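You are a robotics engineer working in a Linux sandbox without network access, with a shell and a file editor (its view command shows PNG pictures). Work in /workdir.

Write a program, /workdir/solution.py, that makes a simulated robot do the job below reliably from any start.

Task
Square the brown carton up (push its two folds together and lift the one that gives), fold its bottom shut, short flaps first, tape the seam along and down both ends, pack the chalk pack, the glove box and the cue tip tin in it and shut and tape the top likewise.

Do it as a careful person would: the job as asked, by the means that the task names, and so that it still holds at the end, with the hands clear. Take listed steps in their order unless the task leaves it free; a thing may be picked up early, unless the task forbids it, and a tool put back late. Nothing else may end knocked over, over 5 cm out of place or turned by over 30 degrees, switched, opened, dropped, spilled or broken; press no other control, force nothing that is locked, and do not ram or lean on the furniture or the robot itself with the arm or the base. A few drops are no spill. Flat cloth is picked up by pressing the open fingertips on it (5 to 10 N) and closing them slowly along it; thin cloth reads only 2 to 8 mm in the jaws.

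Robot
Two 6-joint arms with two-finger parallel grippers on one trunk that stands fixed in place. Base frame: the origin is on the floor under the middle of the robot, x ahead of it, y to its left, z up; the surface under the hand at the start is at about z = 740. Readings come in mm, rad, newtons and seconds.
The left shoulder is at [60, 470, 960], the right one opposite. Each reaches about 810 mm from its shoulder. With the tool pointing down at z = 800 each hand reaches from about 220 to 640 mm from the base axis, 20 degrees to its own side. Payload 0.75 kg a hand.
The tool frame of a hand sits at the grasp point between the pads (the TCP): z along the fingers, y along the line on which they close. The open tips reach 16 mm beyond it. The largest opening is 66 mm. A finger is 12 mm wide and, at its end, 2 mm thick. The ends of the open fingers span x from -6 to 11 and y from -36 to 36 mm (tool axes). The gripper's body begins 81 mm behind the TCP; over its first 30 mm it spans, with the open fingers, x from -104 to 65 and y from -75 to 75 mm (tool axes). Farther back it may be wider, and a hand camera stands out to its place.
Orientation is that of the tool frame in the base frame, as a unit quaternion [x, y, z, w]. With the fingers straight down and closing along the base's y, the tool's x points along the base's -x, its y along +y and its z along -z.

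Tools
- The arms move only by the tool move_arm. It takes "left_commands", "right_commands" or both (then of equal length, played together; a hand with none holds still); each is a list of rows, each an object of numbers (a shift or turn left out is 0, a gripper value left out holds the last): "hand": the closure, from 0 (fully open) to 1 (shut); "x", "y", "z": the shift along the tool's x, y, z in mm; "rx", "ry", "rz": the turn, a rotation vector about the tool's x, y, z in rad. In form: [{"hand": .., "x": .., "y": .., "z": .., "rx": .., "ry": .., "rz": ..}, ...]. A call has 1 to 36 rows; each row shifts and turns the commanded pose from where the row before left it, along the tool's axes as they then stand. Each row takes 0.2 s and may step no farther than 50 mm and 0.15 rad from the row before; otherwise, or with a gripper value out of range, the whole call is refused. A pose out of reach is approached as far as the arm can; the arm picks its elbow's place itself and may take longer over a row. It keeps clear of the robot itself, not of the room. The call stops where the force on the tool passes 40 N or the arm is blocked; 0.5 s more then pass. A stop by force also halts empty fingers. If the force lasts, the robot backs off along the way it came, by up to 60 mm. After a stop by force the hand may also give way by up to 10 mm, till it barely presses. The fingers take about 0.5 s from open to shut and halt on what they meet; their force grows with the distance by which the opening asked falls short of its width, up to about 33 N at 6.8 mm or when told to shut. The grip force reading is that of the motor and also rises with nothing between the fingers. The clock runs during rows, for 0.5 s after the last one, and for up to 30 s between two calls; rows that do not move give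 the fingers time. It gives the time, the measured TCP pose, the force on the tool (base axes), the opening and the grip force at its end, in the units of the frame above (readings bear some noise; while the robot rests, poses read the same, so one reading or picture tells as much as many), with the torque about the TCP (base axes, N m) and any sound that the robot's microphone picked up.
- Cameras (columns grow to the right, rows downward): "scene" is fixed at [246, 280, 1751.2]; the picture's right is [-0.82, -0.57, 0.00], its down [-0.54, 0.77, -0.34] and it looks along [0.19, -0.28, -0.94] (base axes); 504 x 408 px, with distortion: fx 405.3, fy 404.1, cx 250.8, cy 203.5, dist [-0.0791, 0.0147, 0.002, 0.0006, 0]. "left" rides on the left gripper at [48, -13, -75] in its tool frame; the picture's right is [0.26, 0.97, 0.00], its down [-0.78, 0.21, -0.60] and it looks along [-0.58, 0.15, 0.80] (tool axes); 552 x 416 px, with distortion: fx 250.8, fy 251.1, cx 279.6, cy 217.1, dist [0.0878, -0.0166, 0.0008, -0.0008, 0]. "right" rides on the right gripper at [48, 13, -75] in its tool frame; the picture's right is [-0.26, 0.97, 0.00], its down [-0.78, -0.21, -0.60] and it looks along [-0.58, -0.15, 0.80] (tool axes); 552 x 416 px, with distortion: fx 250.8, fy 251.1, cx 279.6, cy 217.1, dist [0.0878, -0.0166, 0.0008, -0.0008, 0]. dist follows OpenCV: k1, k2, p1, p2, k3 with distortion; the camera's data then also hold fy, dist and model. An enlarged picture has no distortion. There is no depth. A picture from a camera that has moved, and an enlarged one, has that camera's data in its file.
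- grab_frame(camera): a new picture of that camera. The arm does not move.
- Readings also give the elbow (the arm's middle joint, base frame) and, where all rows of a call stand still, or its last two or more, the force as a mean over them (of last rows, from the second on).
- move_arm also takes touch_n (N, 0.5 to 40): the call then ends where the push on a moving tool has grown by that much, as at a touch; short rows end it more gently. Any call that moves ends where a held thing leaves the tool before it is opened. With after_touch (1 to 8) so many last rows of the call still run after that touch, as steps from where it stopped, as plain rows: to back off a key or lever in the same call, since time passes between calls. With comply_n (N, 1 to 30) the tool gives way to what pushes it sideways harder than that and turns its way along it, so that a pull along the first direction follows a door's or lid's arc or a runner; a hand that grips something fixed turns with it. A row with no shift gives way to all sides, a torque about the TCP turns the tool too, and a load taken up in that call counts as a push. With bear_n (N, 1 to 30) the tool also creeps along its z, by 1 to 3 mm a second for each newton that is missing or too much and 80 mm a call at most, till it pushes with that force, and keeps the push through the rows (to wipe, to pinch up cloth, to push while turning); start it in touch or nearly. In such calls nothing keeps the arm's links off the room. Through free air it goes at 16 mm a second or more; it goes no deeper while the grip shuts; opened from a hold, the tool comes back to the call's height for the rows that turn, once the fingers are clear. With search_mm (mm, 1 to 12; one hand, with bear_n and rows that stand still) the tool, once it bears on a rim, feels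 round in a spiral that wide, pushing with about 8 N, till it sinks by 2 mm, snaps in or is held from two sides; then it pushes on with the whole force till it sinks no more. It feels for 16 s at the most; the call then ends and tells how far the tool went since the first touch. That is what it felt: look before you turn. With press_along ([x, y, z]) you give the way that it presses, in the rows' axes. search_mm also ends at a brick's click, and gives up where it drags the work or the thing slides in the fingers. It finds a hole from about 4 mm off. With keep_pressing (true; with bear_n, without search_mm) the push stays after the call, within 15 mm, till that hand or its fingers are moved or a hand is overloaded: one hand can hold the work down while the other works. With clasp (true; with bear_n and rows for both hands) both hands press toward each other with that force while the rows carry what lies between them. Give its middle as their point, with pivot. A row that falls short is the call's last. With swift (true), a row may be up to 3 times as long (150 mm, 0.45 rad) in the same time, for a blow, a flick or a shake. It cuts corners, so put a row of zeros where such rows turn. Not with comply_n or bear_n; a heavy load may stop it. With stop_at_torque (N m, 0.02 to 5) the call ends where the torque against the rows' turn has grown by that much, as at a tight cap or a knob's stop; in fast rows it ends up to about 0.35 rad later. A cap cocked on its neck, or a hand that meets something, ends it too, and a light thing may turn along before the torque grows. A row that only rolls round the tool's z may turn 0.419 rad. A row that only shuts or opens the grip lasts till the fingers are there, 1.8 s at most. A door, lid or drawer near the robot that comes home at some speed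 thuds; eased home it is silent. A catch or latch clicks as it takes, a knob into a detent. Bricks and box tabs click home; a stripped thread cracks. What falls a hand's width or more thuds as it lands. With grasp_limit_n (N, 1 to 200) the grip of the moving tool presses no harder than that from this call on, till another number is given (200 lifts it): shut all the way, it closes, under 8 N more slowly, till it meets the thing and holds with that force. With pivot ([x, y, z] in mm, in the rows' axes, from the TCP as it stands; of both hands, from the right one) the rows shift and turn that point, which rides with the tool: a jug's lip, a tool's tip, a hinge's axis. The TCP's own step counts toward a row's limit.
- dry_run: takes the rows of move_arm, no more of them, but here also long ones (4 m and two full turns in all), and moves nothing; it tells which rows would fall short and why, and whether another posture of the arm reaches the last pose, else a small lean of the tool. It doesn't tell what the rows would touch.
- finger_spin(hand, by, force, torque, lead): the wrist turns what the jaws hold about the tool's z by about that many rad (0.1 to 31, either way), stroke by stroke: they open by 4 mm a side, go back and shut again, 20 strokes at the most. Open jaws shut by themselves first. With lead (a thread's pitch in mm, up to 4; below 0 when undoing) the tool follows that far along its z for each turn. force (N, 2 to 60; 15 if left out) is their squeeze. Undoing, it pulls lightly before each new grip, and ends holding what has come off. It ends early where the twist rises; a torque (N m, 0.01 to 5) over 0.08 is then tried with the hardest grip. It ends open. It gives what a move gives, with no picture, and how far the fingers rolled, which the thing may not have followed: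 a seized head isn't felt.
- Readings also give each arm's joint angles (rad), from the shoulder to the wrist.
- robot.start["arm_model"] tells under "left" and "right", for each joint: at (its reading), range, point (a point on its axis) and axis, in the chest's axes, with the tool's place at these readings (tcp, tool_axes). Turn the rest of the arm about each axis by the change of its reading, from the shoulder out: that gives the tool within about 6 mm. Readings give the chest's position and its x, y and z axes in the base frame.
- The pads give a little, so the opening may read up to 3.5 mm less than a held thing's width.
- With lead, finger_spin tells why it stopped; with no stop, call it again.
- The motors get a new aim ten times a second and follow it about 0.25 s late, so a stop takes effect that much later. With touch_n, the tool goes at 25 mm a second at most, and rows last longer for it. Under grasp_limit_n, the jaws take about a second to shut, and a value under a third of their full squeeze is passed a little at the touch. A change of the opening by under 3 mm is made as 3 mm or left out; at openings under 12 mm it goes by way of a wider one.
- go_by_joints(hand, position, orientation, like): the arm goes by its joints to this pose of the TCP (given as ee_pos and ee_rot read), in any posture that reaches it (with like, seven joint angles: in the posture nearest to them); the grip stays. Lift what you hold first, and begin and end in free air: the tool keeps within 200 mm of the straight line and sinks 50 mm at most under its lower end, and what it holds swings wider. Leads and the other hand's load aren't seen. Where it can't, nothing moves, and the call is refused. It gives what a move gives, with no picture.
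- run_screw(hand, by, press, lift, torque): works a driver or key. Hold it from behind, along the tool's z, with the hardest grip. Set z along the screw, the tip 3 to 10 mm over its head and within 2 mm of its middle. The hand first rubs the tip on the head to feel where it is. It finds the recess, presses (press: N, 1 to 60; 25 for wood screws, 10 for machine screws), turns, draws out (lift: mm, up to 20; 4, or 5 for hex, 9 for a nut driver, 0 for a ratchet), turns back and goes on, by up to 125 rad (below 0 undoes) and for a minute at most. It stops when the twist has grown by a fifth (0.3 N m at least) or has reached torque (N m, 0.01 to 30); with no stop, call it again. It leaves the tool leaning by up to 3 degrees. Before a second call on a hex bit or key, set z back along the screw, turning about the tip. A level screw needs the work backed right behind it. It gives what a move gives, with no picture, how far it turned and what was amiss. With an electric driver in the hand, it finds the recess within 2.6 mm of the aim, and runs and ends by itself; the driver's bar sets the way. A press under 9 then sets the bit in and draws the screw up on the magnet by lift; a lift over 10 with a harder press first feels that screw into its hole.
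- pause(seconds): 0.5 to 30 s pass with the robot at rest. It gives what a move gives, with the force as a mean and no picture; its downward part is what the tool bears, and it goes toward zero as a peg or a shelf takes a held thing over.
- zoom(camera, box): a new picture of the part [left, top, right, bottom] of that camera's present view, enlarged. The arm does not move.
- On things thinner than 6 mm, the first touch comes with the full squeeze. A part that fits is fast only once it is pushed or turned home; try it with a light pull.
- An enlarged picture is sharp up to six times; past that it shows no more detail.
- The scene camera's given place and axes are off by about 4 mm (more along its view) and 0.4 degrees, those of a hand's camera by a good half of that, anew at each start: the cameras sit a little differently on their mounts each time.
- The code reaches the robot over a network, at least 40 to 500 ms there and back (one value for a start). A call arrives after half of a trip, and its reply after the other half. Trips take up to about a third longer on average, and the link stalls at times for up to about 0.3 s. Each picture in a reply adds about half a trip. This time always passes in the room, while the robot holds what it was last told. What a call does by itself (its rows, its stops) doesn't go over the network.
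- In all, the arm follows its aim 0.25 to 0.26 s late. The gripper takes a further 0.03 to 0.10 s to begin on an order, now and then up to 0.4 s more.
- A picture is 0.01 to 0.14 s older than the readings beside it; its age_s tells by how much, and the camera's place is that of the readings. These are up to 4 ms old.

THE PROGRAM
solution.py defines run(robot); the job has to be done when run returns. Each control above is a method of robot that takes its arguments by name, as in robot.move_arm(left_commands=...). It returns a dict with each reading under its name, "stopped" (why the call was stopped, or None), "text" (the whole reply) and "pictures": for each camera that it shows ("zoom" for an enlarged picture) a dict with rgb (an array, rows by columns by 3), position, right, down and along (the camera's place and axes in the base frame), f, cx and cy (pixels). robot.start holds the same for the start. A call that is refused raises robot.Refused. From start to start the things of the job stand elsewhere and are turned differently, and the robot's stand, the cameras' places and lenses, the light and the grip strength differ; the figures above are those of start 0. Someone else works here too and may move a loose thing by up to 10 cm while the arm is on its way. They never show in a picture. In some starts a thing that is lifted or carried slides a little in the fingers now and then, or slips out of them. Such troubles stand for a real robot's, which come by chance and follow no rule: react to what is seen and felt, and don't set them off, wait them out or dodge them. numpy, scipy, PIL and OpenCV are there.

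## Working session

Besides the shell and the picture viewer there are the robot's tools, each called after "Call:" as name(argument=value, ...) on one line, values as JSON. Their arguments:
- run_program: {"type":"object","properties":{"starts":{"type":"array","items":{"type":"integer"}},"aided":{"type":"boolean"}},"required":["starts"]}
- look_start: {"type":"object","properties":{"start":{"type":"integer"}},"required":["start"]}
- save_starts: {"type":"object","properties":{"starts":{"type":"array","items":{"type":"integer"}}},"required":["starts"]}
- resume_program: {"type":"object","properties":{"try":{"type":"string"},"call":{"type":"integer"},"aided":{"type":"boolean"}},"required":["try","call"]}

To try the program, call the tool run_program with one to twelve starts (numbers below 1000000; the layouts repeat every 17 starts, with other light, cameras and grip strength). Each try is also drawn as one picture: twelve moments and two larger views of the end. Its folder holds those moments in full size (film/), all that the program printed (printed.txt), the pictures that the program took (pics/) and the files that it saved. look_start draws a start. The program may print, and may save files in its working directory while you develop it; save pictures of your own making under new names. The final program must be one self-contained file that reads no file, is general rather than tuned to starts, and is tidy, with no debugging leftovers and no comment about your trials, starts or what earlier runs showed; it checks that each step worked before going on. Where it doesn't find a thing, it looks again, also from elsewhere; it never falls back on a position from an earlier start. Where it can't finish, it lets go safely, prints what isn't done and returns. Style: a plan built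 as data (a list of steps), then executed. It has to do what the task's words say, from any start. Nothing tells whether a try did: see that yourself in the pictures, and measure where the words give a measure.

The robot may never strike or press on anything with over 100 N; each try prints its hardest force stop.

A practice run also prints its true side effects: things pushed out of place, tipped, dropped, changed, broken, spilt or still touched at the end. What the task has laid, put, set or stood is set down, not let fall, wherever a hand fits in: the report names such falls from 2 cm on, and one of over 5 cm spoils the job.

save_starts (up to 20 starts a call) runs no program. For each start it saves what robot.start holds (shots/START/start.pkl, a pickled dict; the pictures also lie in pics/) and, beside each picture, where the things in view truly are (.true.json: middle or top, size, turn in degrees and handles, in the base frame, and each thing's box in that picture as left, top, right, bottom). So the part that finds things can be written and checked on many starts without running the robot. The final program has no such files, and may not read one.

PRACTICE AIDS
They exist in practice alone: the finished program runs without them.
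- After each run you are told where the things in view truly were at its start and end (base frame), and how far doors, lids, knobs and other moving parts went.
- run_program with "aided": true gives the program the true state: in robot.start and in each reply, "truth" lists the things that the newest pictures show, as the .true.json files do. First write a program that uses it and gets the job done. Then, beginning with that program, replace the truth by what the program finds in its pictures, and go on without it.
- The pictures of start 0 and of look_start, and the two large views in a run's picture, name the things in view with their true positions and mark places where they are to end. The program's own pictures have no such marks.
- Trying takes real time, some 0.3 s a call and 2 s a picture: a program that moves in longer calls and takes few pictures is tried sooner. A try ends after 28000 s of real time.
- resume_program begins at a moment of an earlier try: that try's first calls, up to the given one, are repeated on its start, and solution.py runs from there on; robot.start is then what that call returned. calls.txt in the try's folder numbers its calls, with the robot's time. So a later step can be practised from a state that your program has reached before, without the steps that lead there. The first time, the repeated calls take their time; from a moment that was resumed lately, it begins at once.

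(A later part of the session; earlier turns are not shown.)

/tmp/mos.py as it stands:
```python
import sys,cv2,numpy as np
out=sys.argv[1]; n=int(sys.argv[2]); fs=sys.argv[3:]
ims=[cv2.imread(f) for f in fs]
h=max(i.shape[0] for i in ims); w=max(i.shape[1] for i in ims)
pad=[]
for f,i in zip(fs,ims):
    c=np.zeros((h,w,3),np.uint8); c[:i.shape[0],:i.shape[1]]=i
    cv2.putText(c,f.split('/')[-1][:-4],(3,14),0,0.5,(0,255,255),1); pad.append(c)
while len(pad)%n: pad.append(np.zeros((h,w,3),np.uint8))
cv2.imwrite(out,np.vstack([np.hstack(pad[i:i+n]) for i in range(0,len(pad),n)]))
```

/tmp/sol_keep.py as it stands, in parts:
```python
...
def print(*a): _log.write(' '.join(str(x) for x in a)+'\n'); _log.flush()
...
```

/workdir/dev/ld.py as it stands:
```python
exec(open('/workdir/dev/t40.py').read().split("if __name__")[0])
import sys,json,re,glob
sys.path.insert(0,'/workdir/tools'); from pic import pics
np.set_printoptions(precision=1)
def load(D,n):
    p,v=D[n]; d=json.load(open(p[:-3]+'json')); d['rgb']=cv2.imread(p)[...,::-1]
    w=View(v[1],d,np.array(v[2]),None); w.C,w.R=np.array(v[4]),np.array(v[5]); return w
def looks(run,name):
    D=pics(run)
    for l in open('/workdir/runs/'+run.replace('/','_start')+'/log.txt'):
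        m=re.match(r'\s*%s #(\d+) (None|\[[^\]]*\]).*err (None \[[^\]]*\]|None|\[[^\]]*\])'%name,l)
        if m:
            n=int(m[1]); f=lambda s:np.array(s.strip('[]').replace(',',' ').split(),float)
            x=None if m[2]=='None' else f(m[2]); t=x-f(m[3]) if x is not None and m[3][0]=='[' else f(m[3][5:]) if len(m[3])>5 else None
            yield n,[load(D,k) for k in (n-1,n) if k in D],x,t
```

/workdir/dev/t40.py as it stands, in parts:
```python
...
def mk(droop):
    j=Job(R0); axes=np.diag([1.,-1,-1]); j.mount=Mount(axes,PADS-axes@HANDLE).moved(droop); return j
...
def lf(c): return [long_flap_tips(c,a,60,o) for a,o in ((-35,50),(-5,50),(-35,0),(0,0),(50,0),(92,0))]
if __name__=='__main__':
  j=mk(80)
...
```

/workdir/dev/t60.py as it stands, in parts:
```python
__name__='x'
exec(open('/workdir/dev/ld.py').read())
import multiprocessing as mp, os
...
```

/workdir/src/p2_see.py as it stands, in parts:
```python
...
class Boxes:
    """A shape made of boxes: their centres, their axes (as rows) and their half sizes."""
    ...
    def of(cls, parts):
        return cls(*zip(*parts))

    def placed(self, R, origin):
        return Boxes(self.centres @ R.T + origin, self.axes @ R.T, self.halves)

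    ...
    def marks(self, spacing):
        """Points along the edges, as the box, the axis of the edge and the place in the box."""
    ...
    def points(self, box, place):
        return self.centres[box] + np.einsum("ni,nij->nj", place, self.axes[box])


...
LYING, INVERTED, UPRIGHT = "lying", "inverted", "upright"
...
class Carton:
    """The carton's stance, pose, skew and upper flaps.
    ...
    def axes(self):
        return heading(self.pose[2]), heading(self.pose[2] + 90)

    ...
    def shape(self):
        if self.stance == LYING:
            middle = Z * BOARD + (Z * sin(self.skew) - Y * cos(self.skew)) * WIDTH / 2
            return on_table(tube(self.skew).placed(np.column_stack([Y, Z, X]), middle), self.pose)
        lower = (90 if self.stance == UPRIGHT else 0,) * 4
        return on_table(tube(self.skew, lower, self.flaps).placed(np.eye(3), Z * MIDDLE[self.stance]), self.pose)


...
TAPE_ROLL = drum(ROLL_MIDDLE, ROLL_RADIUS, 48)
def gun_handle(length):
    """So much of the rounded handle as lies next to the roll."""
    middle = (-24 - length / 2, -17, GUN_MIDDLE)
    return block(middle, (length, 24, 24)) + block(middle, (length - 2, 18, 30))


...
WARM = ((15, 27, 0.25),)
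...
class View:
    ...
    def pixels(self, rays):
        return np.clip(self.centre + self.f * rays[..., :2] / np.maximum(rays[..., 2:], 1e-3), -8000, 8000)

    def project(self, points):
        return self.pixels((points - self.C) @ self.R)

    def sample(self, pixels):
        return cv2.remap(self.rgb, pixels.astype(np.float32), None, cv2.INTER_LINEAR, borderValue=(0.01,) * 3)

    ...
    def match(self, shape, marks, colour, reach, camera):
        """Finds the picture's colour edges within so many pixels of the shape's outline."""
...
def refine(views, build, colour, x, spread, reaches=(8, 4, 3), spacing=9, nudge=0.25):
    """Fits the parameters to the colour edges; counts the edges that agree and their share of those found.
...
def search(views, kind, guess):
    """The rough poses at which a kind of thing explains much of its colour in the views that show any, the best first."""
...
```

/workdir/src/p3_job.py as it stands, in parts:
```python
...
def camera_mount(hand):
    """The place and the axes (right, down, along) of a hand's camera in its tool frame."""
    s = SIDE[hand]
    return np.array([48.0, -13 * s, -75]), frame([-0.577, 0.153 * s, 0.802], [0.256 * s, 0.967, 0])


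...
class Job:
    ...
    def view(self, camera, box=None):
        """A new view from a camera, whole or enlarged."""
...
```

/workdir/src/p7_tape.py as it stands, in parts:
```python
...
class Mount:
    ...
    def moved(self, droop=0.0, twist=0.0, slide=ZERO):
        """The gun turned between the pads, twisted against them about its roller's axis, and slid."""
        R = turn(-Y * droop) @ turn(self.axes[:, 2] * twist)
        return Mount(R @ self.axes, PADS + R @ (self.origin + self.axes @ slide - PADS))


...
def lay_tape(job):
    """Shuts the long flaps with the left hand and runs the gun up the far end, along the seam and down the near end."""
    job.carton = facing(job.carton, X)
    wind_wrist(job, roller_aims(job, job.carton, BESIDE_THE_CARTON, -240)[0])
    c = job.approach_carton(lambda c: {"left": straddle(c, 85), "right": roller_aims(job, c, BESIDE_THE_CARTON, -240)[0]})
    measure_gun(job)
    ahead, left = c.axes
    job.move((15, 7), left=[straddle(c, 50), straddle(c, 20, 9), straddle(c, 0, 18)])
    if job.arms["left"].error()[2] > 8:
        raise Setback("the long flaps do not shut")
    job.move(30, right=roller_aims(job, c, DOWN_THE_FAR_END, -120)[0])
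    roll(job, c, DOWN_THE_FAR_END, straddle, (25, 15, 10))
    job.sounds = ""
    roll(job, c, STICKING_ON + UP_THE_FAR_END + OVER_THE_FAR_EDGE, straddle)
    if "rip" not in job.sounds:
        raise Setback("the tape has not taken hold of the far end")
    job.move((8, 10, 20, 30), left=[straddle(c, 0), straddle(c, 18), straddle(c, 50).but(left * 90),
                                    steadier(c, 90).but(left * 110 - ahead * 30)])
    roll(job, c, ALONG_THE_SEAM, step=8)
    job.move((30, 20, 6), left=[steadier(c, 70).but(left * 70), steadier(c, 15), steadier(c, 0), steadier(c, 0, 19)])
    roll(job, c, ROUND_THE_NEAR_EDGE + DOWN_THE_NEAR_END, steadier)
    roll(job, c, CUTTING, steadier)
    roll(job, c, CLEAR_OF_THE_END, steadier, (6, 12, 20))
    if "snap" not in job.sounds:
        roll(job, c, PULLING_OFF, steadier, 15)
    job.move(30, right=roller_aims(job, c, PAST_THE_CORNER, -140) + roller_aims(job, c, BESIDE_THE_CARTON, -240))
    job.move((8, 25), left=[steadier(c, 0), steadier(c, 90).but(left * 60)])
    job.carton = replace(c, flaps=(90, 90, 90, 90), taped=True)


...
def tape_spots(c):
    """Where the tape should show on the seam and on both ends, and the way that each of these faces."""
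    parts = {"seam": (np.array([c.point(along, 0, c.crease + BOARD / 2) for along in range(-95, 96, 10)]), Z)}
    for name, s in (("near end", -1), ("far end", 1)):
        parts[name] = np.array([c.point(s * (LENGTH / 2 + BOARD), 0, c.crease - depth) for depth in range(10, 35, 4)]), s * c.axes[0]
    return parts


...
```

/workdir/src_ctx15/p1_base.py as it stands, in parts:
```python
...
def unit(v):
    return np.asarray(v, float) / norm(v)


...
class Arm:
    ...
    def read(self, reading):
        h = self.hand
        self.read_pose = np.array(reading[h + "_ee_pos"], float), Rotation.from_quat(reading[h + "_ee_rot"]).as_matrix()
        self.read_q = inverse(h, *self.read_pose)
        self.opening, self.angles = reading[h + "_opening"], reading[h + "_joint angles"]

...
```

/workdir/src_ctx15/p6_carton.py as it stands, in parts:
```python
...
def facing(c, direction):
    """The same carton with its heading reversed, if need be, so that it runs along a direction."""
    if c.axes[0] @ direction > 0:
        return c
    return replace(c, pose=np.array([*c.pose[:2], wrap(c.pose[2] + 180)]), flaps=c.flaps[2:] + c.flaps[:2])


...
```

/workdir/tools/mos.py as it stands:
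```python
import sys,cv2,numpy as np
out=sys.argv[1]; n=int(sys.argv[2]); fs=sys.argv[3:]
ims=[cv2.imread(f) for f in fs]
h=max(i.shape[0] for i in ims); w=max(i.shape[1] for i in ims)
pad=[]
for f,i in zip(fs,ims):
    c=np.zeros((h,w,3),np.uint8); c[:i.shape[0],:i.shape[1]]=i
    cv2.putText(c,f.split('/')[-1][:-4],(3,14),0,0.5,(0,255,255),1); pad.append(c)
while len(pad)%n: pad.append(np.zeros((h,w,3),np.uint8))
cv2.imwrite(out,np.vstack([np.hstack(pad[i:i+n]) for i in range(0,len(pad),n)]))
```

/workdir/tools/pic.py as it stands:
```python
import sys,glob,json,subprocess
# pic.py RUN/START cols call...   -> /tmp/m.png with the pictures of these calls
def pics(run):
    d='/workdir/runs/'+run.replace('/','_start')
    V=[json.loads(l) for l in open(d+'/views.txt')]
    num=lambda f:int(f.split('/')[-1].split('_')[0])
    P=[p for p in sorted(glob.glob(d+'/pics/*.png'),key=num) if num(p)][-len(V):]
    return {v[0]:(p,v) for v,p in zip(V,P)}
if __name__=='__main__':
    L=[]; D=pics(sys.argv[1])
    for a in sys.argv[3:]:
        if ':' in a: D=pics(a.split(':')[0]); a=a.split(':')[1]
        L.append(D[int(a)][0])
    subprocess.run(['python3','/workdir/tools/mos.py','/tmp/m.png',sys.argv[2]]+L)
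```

View /tmp/m.png

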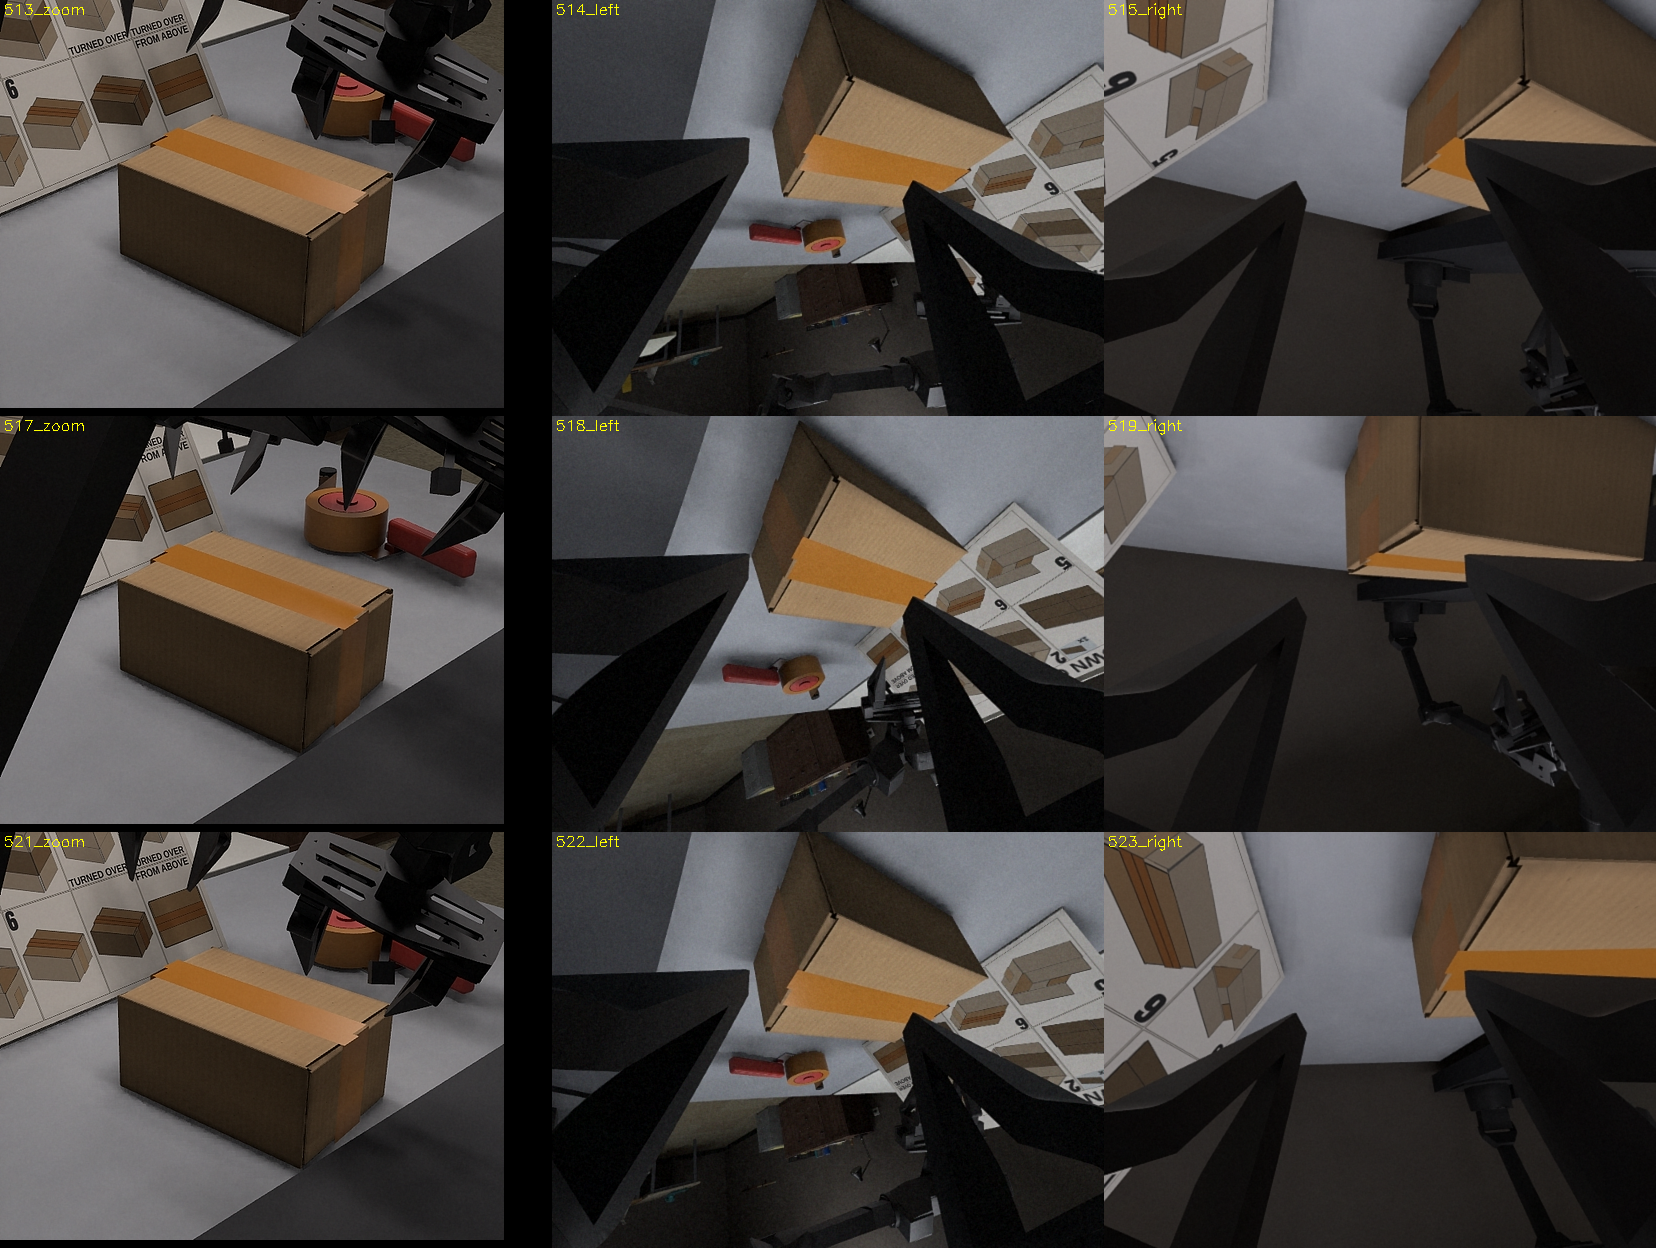

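```bash
cd /workdir; cat > dev/t70.py <<'EOF'
exec(open('/workdir/dev/ld.py').read())
def inspections(run):
    D=pics(run); L=open('/workdir/runs/'+run.replace('/','_start')+'/log.txt').read().splitlines()
    for i,l in enumerate(L):
        m=re.match(r'== (8|18) check',l)
        if m and i+1<len(L):
            k=re.match(r'\s*carton #(\d+) \[([^\]]*)\]',L[i+1])
            if not k or 'REJECT' in L[i+1]: continue
            x=np.array(k[2].split(),float); c=facing(Carton(INVERTED if m[1]=='8' else UPRIGHT,x[:3],x[3],(90,)*4,True),X)
            nxt=next((int(z[1]) for l2 in L[i+2:] for z in [re.search(r'#(\d+)',l2)] if z),9999)
            n=int(k[1])+1; V=[]
            while n+3<=nxt and all(n+j in D for j in (1,2,3)) and len(V)<9 and (nxt-n>3 or n+3==nxt and not 'carton' in L[i+2]):
                V+=[(n+j,load(D,n+j)) for j in (1,2,3)]; n+=4
            yield m[1],c,V
def feats(view,spots,left,normal):
    cs=unit(view.C-spots.mean(0))@normal
    if cs<0.2: return None
    rgb=view.sample(view.project(spots[:,None]+np.array([-60,-50,50,60,-5,5])[:,None]*left))
    out=[cs,rgb[:,4:].mean()]
    for f in (np.log(rgb[...,0]/rgb[...,2]),np.log(rgb[...,0]/rgb[...,1])):
        d=f[:,4:].min(1)-np.median(f[:,:4]); out+=[np.median(d),np.sort(d)[1]]
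    return out
if __name__=='__main__':
  for run in sys.argv[1:]:
    for st,c,V in inspections(run):
        for name in ('near end','far end'):
            spots,normal=tape_spots(c)[name]
            print(run,st,name,' | '.join(f"{v.camera[0]} "+' '.join(f'{100*x:.0f}' for x in f) for n,v in V for f in [feats(v,spots,c.axes[1],normal)] if f))
EOF
sed -i 's/^exec(open(.\/workdir\/dev\/t40.py.).read().split("if __name__")\[0\])/exec(open("\/workdir\/dev\/t40.py").read().split("if __name__")[0])/' dev/ld.py; python3 dev/t70.py 095/55 095/57 095/68 095/70 095/71 095/72 095/73
```

```text
095/55 8 near end s 53 29 99 95 24 23 | l 39 40 51 45 17 16
095/55 8 far end r 43 50 41 40 17 16
095/55 18 near end s 43 38 16 12 9 9 | l 40 48 9 8 9 9 | s 43 36 11 5 9 7 | l 44 42 13 12 10 10 | s 43 38 17 15 10 10 | l 40 46 10 9 9 8
095/55 18 far end r 44 52 28 28 15 15 | r 34 55 21 19 13 12 | r 36 52 13 12 11 11
095/57 8 near end s 24 36 48 46 14 12 | l 41 39 84 83 23 21 | s 24 35 47 42 15 13 | l 45 35 91 87 23 22
095/57 8 far end r 51 49 50 47 19 19 | r 51 45 54 48 18 18
095/57 18 near end s 38 34 105 104 25 24 | l 41 41 63 61 18 18
095/57 18 far end r 43 58 29 28 15 15
095/68 8 near end l 40 39 89 85 20 19 | l 45 33 102 96 23 22
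095/68 8 far end r 45 54 44 44 17 17 | r 53 45 60 58 20 19
095/68 18 near end l 40 45 32 26 14 12
095/68 18 far end r 45 50 31 31 15 14
095/70 8 near end s 37 34 102 95 22 21 | l 39 31 101 91 22 21 | s 37 31 110 102 22 21 | l 44 32 92 90 22 20
095/70 8 far end r 45 53 41 41 17 16 | r 52 45 58 56 19 19
095/70 18 near end s 46 46 -5 -6 -2 -3 | l 41 44 -1 -2 -1 -1 | s 46 42 -3 -5 -1 -2 | l 45 38 -1 -3 -0 -2 | s 46 45 2 1 0 -3 | l 40 42 -1 -1 -0 -1
095/70 18 far end r 45 48 29 27 15 14 | r 35 52 17 12 12 10 | r 37 54 16 14 11 11
095/71 8 near end l 39 36 101 90 23 22
095/71 8 far end r 44 45 41 40 17 16
095/71 18 near end l 40 43 43 42 17 17
095/71 18 far end r 44 53 28 28 15 14
095/72 8 near end l 39 34 50 46 17 17
095/72 8 far end r 45 52 46 41 17 15
095/72 18 near end s 25 41 21 14 13 12 | l 40 43 11 9 10 9 | s 25 41 6 6 10 9 | l 44 41 16 16 12 12 | s 25 42 18 14 12 11 | l 40 47 10 8 9 8
095/72 18 far end r 45 50 29 27 14 13 | r 34 63 15 14 11 11 | r 46 51 32 31 15 15
095/73 8 near end s 30 32 126 123 34 33 | l 40 34 91 89 21 20 | s 30 28 101 97 25 25 | l 44 31 93 93 22 22
095/73 8 far end r 45 46 42 39 17 15 | r 53 44 62 61 21 20
095/73 18 near end s 43 31 -47 -47 -19 -19 | l 40 39 19 -1 7 -1 | s 43 41 -35 -36 -14 -15 | l 45 34 16 -2 6 -1 | s 43 34 -51 -52 -19 -20 | l 40 41 14 -1 5 -0
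095/73 18 far end r 36 55 13 13 12 11 | r 35 51 18 14 12 11 | r 37 52 15 14 12 11
```

```bash
cd /workdir; for s in 69 70 73 71; do echo "- $s"; grep -B1 "mount droop" runs/095_start$s/log.txt | cut -c1-75; done
```

```text
- 69
  carton #185 [ 361.4 -129.4   -1.9   92.5   51.5   87.9   51.1   88.1] n15
  mount droop 75 n16 s0.64 d1.1 op 21.6
--
  carton #215 [ 361.3 -129.4   -1.9   92.6   51.4   88.1   51.1   88. ] n16
  mount droop 75 n18 s0.72 d0.9 op 21.6
--
  carton #245 [ 361.3 -129.1   -1.9   92.6   51.4   88.1   51.2   88. ] n16
  mount droop 75 n19 s0.76 d1.0 op 21.6
- 70
  carton #202 [ 363.3 -123.2   -2.2   92.6   51.4   88.    52.1   88. ] n16
  mount droop 72 n31 s0.82 d1.5 op 21.8
--
  carton #423 [ 377.5 -117.9    6.1   87.1   52.6   88.    52.4   88. ] n16
  mount droop 67 n10 s0.71 d1.3 op 21.8
--
  carton #484 [ 377.6 -117.8    6.1   87.7   90.    90.    90.    90. ] n13
  mount droop 66 n19 s0.86 d1.5 op 21.8
--
  carton #562 [ 378.9 -115.2    6.6   87.7   90.    90.    90.    90. ] n12
  mount droop 70 n17 s0.81 d1.5 op 21.8
--
  carton #640 [ 379.1 -110.1    7.3   87.7   90.    90.    90.    90. ] n12
  mount droop 70 n20 s0.83 d1.4 op 21.8
- 73
  carton #217 [ 353.6 -129.9   -0.7   92.7   51.3   87.9   51.7   88.1] n13
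  mount droop 79 n34 s0.79 d0.9 op 21.8
--
  carton #494 [ 372.6 -115.4    5.9   87.3   51.7   87.9   52.9   88. ] n13
  mount droop 82 n38 s0.84 d0.8 op 21.8
--
  carton #571 [ 371.3 -120.9    5.1   87.7   90.    90.    90.    90. ] n69
  mount droop 64 n20 s0.67 d1.4 op 21.8
--
  carton #649 [ 374.5 -114.2    5.5   87.8   90.    90.    90.    90. ] n11
  mount droop 62 n7 s0.29 d1.6 op 21.8
--
  carton #739 [ 371.1 -118.8    5.3   87.8   90.    90.    90.    90. ] n10
  mount droop 59 n11 s0.52 d2.8 op 21.8
- 71
  carton #210 [ 362.6 -125.    -1.9   92.5   51.4   87.9   50.6   88. ] n16
  mount droop 79 n11 s0.61 d1.5 op 21.7
--
  carton #428 [ 372.9 -121.2    5.7   87.5   51.    88.    49.3   88. ] n17
  mount droop 80 n16 s0.80 d6.6 op 21.7
```

```bash
cd /workdir; python3 tools/pic.py 095/69 3 186 216 095/70:203 424 095/73:218 495 572 650 095/71:429
```

```text
(no output)
```

View /tmp/m.png

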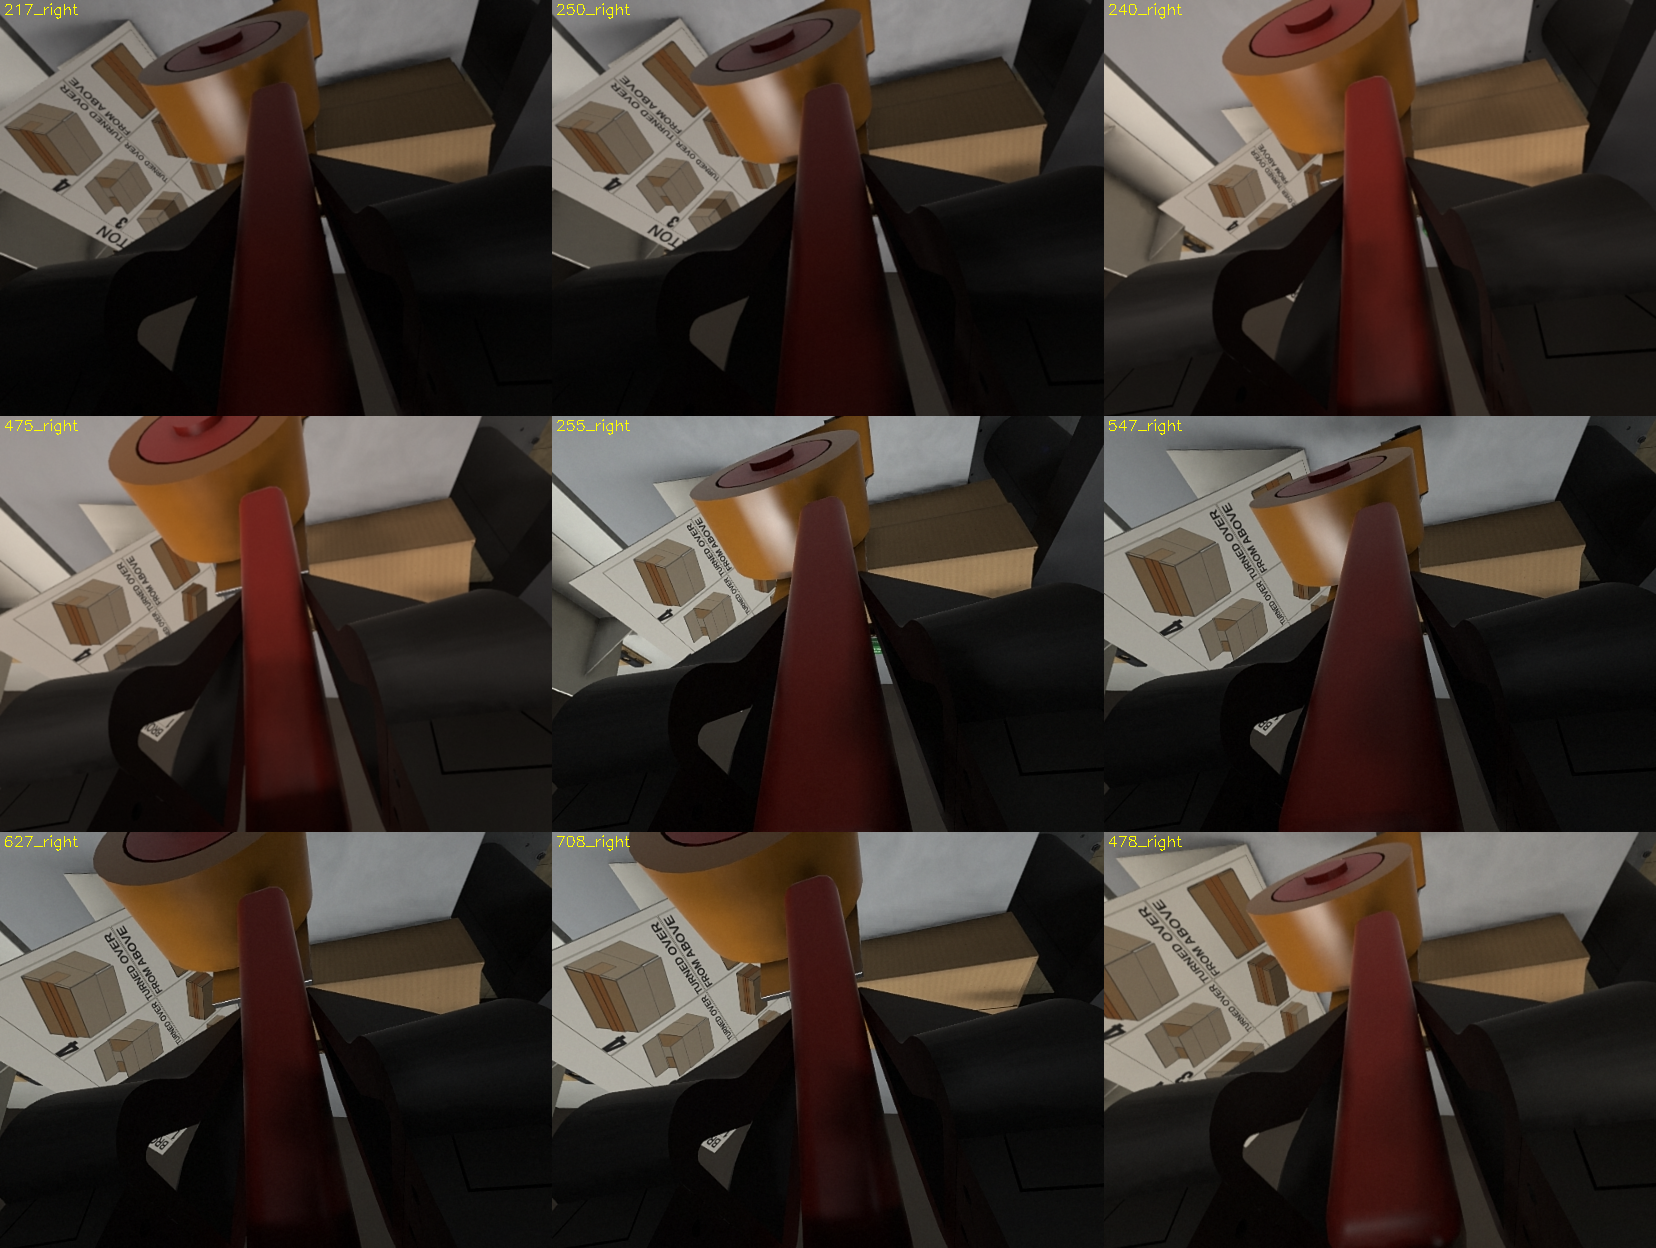

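```bash
cd /workdir; cat > dev/t71.py <<'EOF'
exec(open('/workdir/dev/ld.py').read())
def measures(run):
    D=pics(run); L=open('/workdir/runs/'+run.replace('/','_start')+'/log.txt').read().splitlines()
    last=0
    for l in L:
        z=re.match(r'\s*carton #(\d+)',l)
        if z: last=int(z[1])
        m=re.match(r'\s*mount droop (\d+)',l)
        if m:
            n=next((k for k in range(last+1,last+4) if k in D and D[k][1][1]=='right'),None)
            if n: yield n,int(m[1]),load(D,n)
def tool(v):
    place,axes=camera_mount('right'); R=v.R@axes.T; return v.C-R@place,R
M0=mk(72).mount
def fit_of(v,colour=WARM,shape=None,spacing=4):
    p,R=tool(v); shape=shape or Boxes.of(TAPE_ROLL+gun_handle(30))
    def build(x):
        m=M0.moved(x[0],x[1],np.array(x[2:])); return shape.placed(R@m.axes,p+R@m.origin)
    fits=[refine([v],build,colour,[d,0,0,0,0],(10,2,3,1,2),(14,8,4,3),spacing) for d in range(-15,16,5)]
    return max(fits,key=lambda f:f.edges),build,fits
def draw_fit(v,f,build,text):
    im=(v.rgb[...,::-1]*150).clip(0,255).astype(np.uint8).copy(); sh=build(f.x); b,a,pl=sh.marks(4)
    m=f.matches[0]
    for p in v.project(sh.points(m.box,m.place)): cv2.circle(im,tuple(int(t) for t in p),1,(255,0,0),-1)
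    for p in v.pixels(m.ray): cv2.circle(im,tuple(int(t) for t in p),1,(0,255,0),-1)
    im=cv2.resize(im[:230,60:400],None,fx=1.3,fy=1.3); cv2.putText(im,text,(4,290),0,0.6,(0,255,255),2); return im
if __name__=='__main__':
    I=[]
    for run in sys.argv[1:]:
        for n,d,v in list(measures(run))[:2]:
            f,build,fits=fit_of(v); print(run,n,d,f.x+[72,0,0,0,0],f.edges,round(f.share,2),f.doubt)
            I.append(draw_fit(v,f,build,f'{run} {n} n{f.edges} d{f.x[0]+72:.0f}'))
    I+=[I[0]*0]*(-len(I)%4); cv2.imwrite('/tmp/m.png',np.vstack([np.hstack(I[i:i+4]) for i in range(0,len(I),4)]))
EOF
python3 dev/t71.py 095/69 095/70 095/71 095/73 095/68 095/55
```

```text
095/69 186 75 [77.6 -0.4  0.3 -0.1  0.1] 18 0.9 [0.7 0.6 1.1 1.  1.6]
095/69 216 75 [77.  -0.5  0.  -0.1 -0.1] 19 0.86 [0.7 0.6 1.1 1.  1.6]
095/70 203 72 [72.   0.9  3.5  0.2  0.7] 61 0.95 [0.6 0.6 0.6 1.  1.2]
095/70 424 67 [67.8  0.9  4.2  0.3 -0.4] 58 0.91 [0.7 0.6 0.6 1.  1.4]
095/71 211 79 [76.   0.3 -8.6 -0.2 -0.5] 52 0.79 [0.6 0.7 0.7 1.  1.4]
095/71 429 80 [79.5 -0.5  6.3  0.   1.4] 53 0.88 [0.5 0.6 0.7 1.  1.1]
095/73 218 79 [80.2 -0.2  2.1  0.   1.4] 43 0.86 [0.7 0.6 0.7 1.  1.6]
095/73 495 82 [81.9 -0.2  1.2 -0.1  1.3] 54 0.96 [0.6 0.6 0.7 1.  1.3]
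095/68 220 78 [77.8 -0.4 -0.5 -0.2  2.2] 65 0.92 [0.5 0.6 0.6 1.  1.1]
095/68 441 79 [78.4  0.  -5.7 -0.2  2.5] 49 0.67 [0.6 0.7 0.7 1.  1.2]
095/55 220 78 [77.4  0.9  0.1  0.1  1.1] 50 0.88 [0.5 0.6 0.6 1.  1.2]
095/55 439 77 [76.3  0.8 -0.   0.1  0.7] 58 0.94 [0.6 0.6 0.6 1.  1.2]
```

View /tmp/m.png

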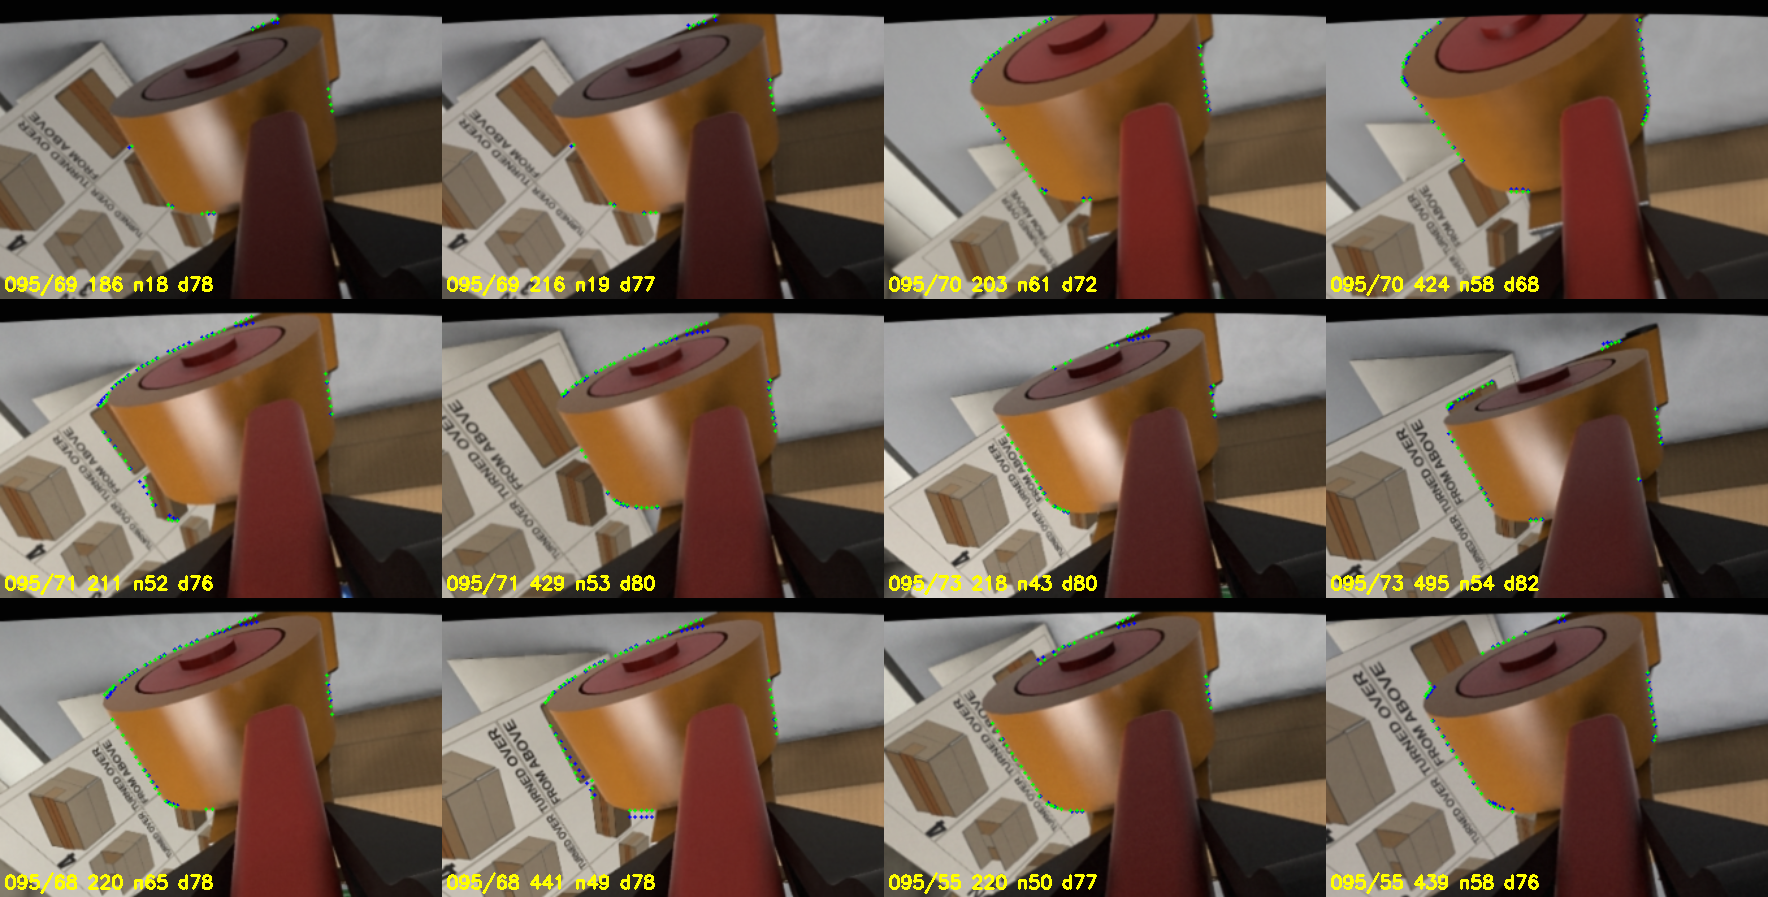

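```bash
cd /workdir; sed -n '/== 16/,/== 18/p' runs/095_start70/log.txt | cut -c1-170;  sed -n '/== 16/,/== 18/p' runs/095_start73/log.txt | cut -c1-170; python3 tools/pic.py 095/70 3 452 453 454 095/73:523 524 525
```

```text
== 16 tape the top t=852 #402
  carton #405 [ 377.1 -117.3    6.1   87.3   51.6   88.    52.5   88. ] n221 s1.00 d1.4  err [ 2.1 -0.   0.1]  bB=90 fB=90 lB=90 rB=90 bt=53 ft=53 lt=90 rt=89 bW=92 lW=88
  tape gun #408 [ 592.4 -486.5   25.3] m1359 err [ 2.4 -0.5 -0.7] 
  tape gun #411 [ 590.  -486.3   25.5] m1207 err [ 0.  -0.3 -0.5] 
  carton #423 [ 377.5 -117.9    6.1   87.1   52.6   88.    52.4   88. ] n160 s0.98 d0.9  err [ 2.5 -0.5  0.1]  bB=90 fB=90 lB=90 bt=53 ft=53 lt=90 rt=89 bW=92 lW=88 rW=88
  mount droop 67 n10 s0.71 d1.3 op 21.8
  roll (134, -40, 15) [ 0.3 -1.7 -2.8] [-4.3 -0.6 -2. ] 21.8
  SOUND heard 916.6 rip, rip
  roll (65, 12, 38) [-3.3 -0.4 -0.3] [-4.2 -0.5 -2.1] 22.5
  SOUND heard 929.2 snap
  roll (-70, 12, 44) [-4.8  0.4 -2.1] [-1.4  0.5 -3.5] 22.8
  roll (-126, -44, 55) [ 0.8 -1.7  1.2] [-1.8 -0.5  2. ] 23.0
  roll (-126, -44, 33) [-4.   3.   1.6] [-1.7 -0.4  2. ] 23.0
  roll (-155, 30, 40) [ 0.7  0.6 -0.2] [-1.8 -0.5  2. ] 22.8
== 17 lay the tape gun down t=955 #436
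  tape gun #446 [ 593.  -485.    25.4] m1401 err [ 3.  -0.  -0.6] 
== 18 check the top's tape t=985 #446
== 16 tape the top t=874 #473
  carton #476 [ 372.9 -114.5    6.1   87.6   50.5   88.    52.7   88. ] n194 s0.99 d1.5  err [2.9 0.9 0.1]  bB=90 fB=90 lB=90 rB=90 bt=53 ft=53 lt=89 rt=89 bW=93 lW=87 rW
  tape gun #479 [ 518.7 -464.6   27.1] m1697 err [0.7 0.4 1.1] 
  tape gun #482 [ 516.9 -464.8   27.1] m1315 err [-1.1  0.2  1.1] 
  carton #494 [ 372.6 -115.4    5.9   87.3   51.7   87.9   52.9   88. ] n139 s0.95 d1.1  err [ 2.5 -0.1 -0.1]  bB=90 fB=90 lB=90 bt=53 ft=53 lt=89 rt=89 bW=93 lW=87 rW=87
  mount droop 82 n38 s0.84 d0.8 op 21.8
  roll (134, -40, 15) [-4.4  1.3 -5.7] [-1.7  1.1 -4.6] 21.8
  SOUND heard 932.2 rip, rip
  roll (65, 12, 38) [-4.7  0.5 -3.1] [-1.7  1.3 -4.7] 22.6
  SOUND heard 944.7 snap
  roll (-70, 12, 44) [-5.8 -0.6 -3.7] [ 1.   2.6 -4.9] 22.6
  SOUND heard 955.6 rip
  roll (-126, -44, 55) [ 1.6 -3.4 -2.5] [-12.7  -3.6  -4.5] 22.7
  SOUND heard 959.5 snap
  roll (-126, -44, 33) [-3.5  0.3 -0.7] [-12.6  -3.5  -4.5] 22.7
  roll (-155, 30, 40) [-1.4 -1.9 -4. ] [-12.7  -3.5  -4.4] 22.6
== 17 lay the tape gun down t=969 #507
  tape gun #517 [ 509.9 -468.8   27.4] m1791 err [0.9 0.2 1.4] 
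== 18 check the top's tape t=998 #517
```

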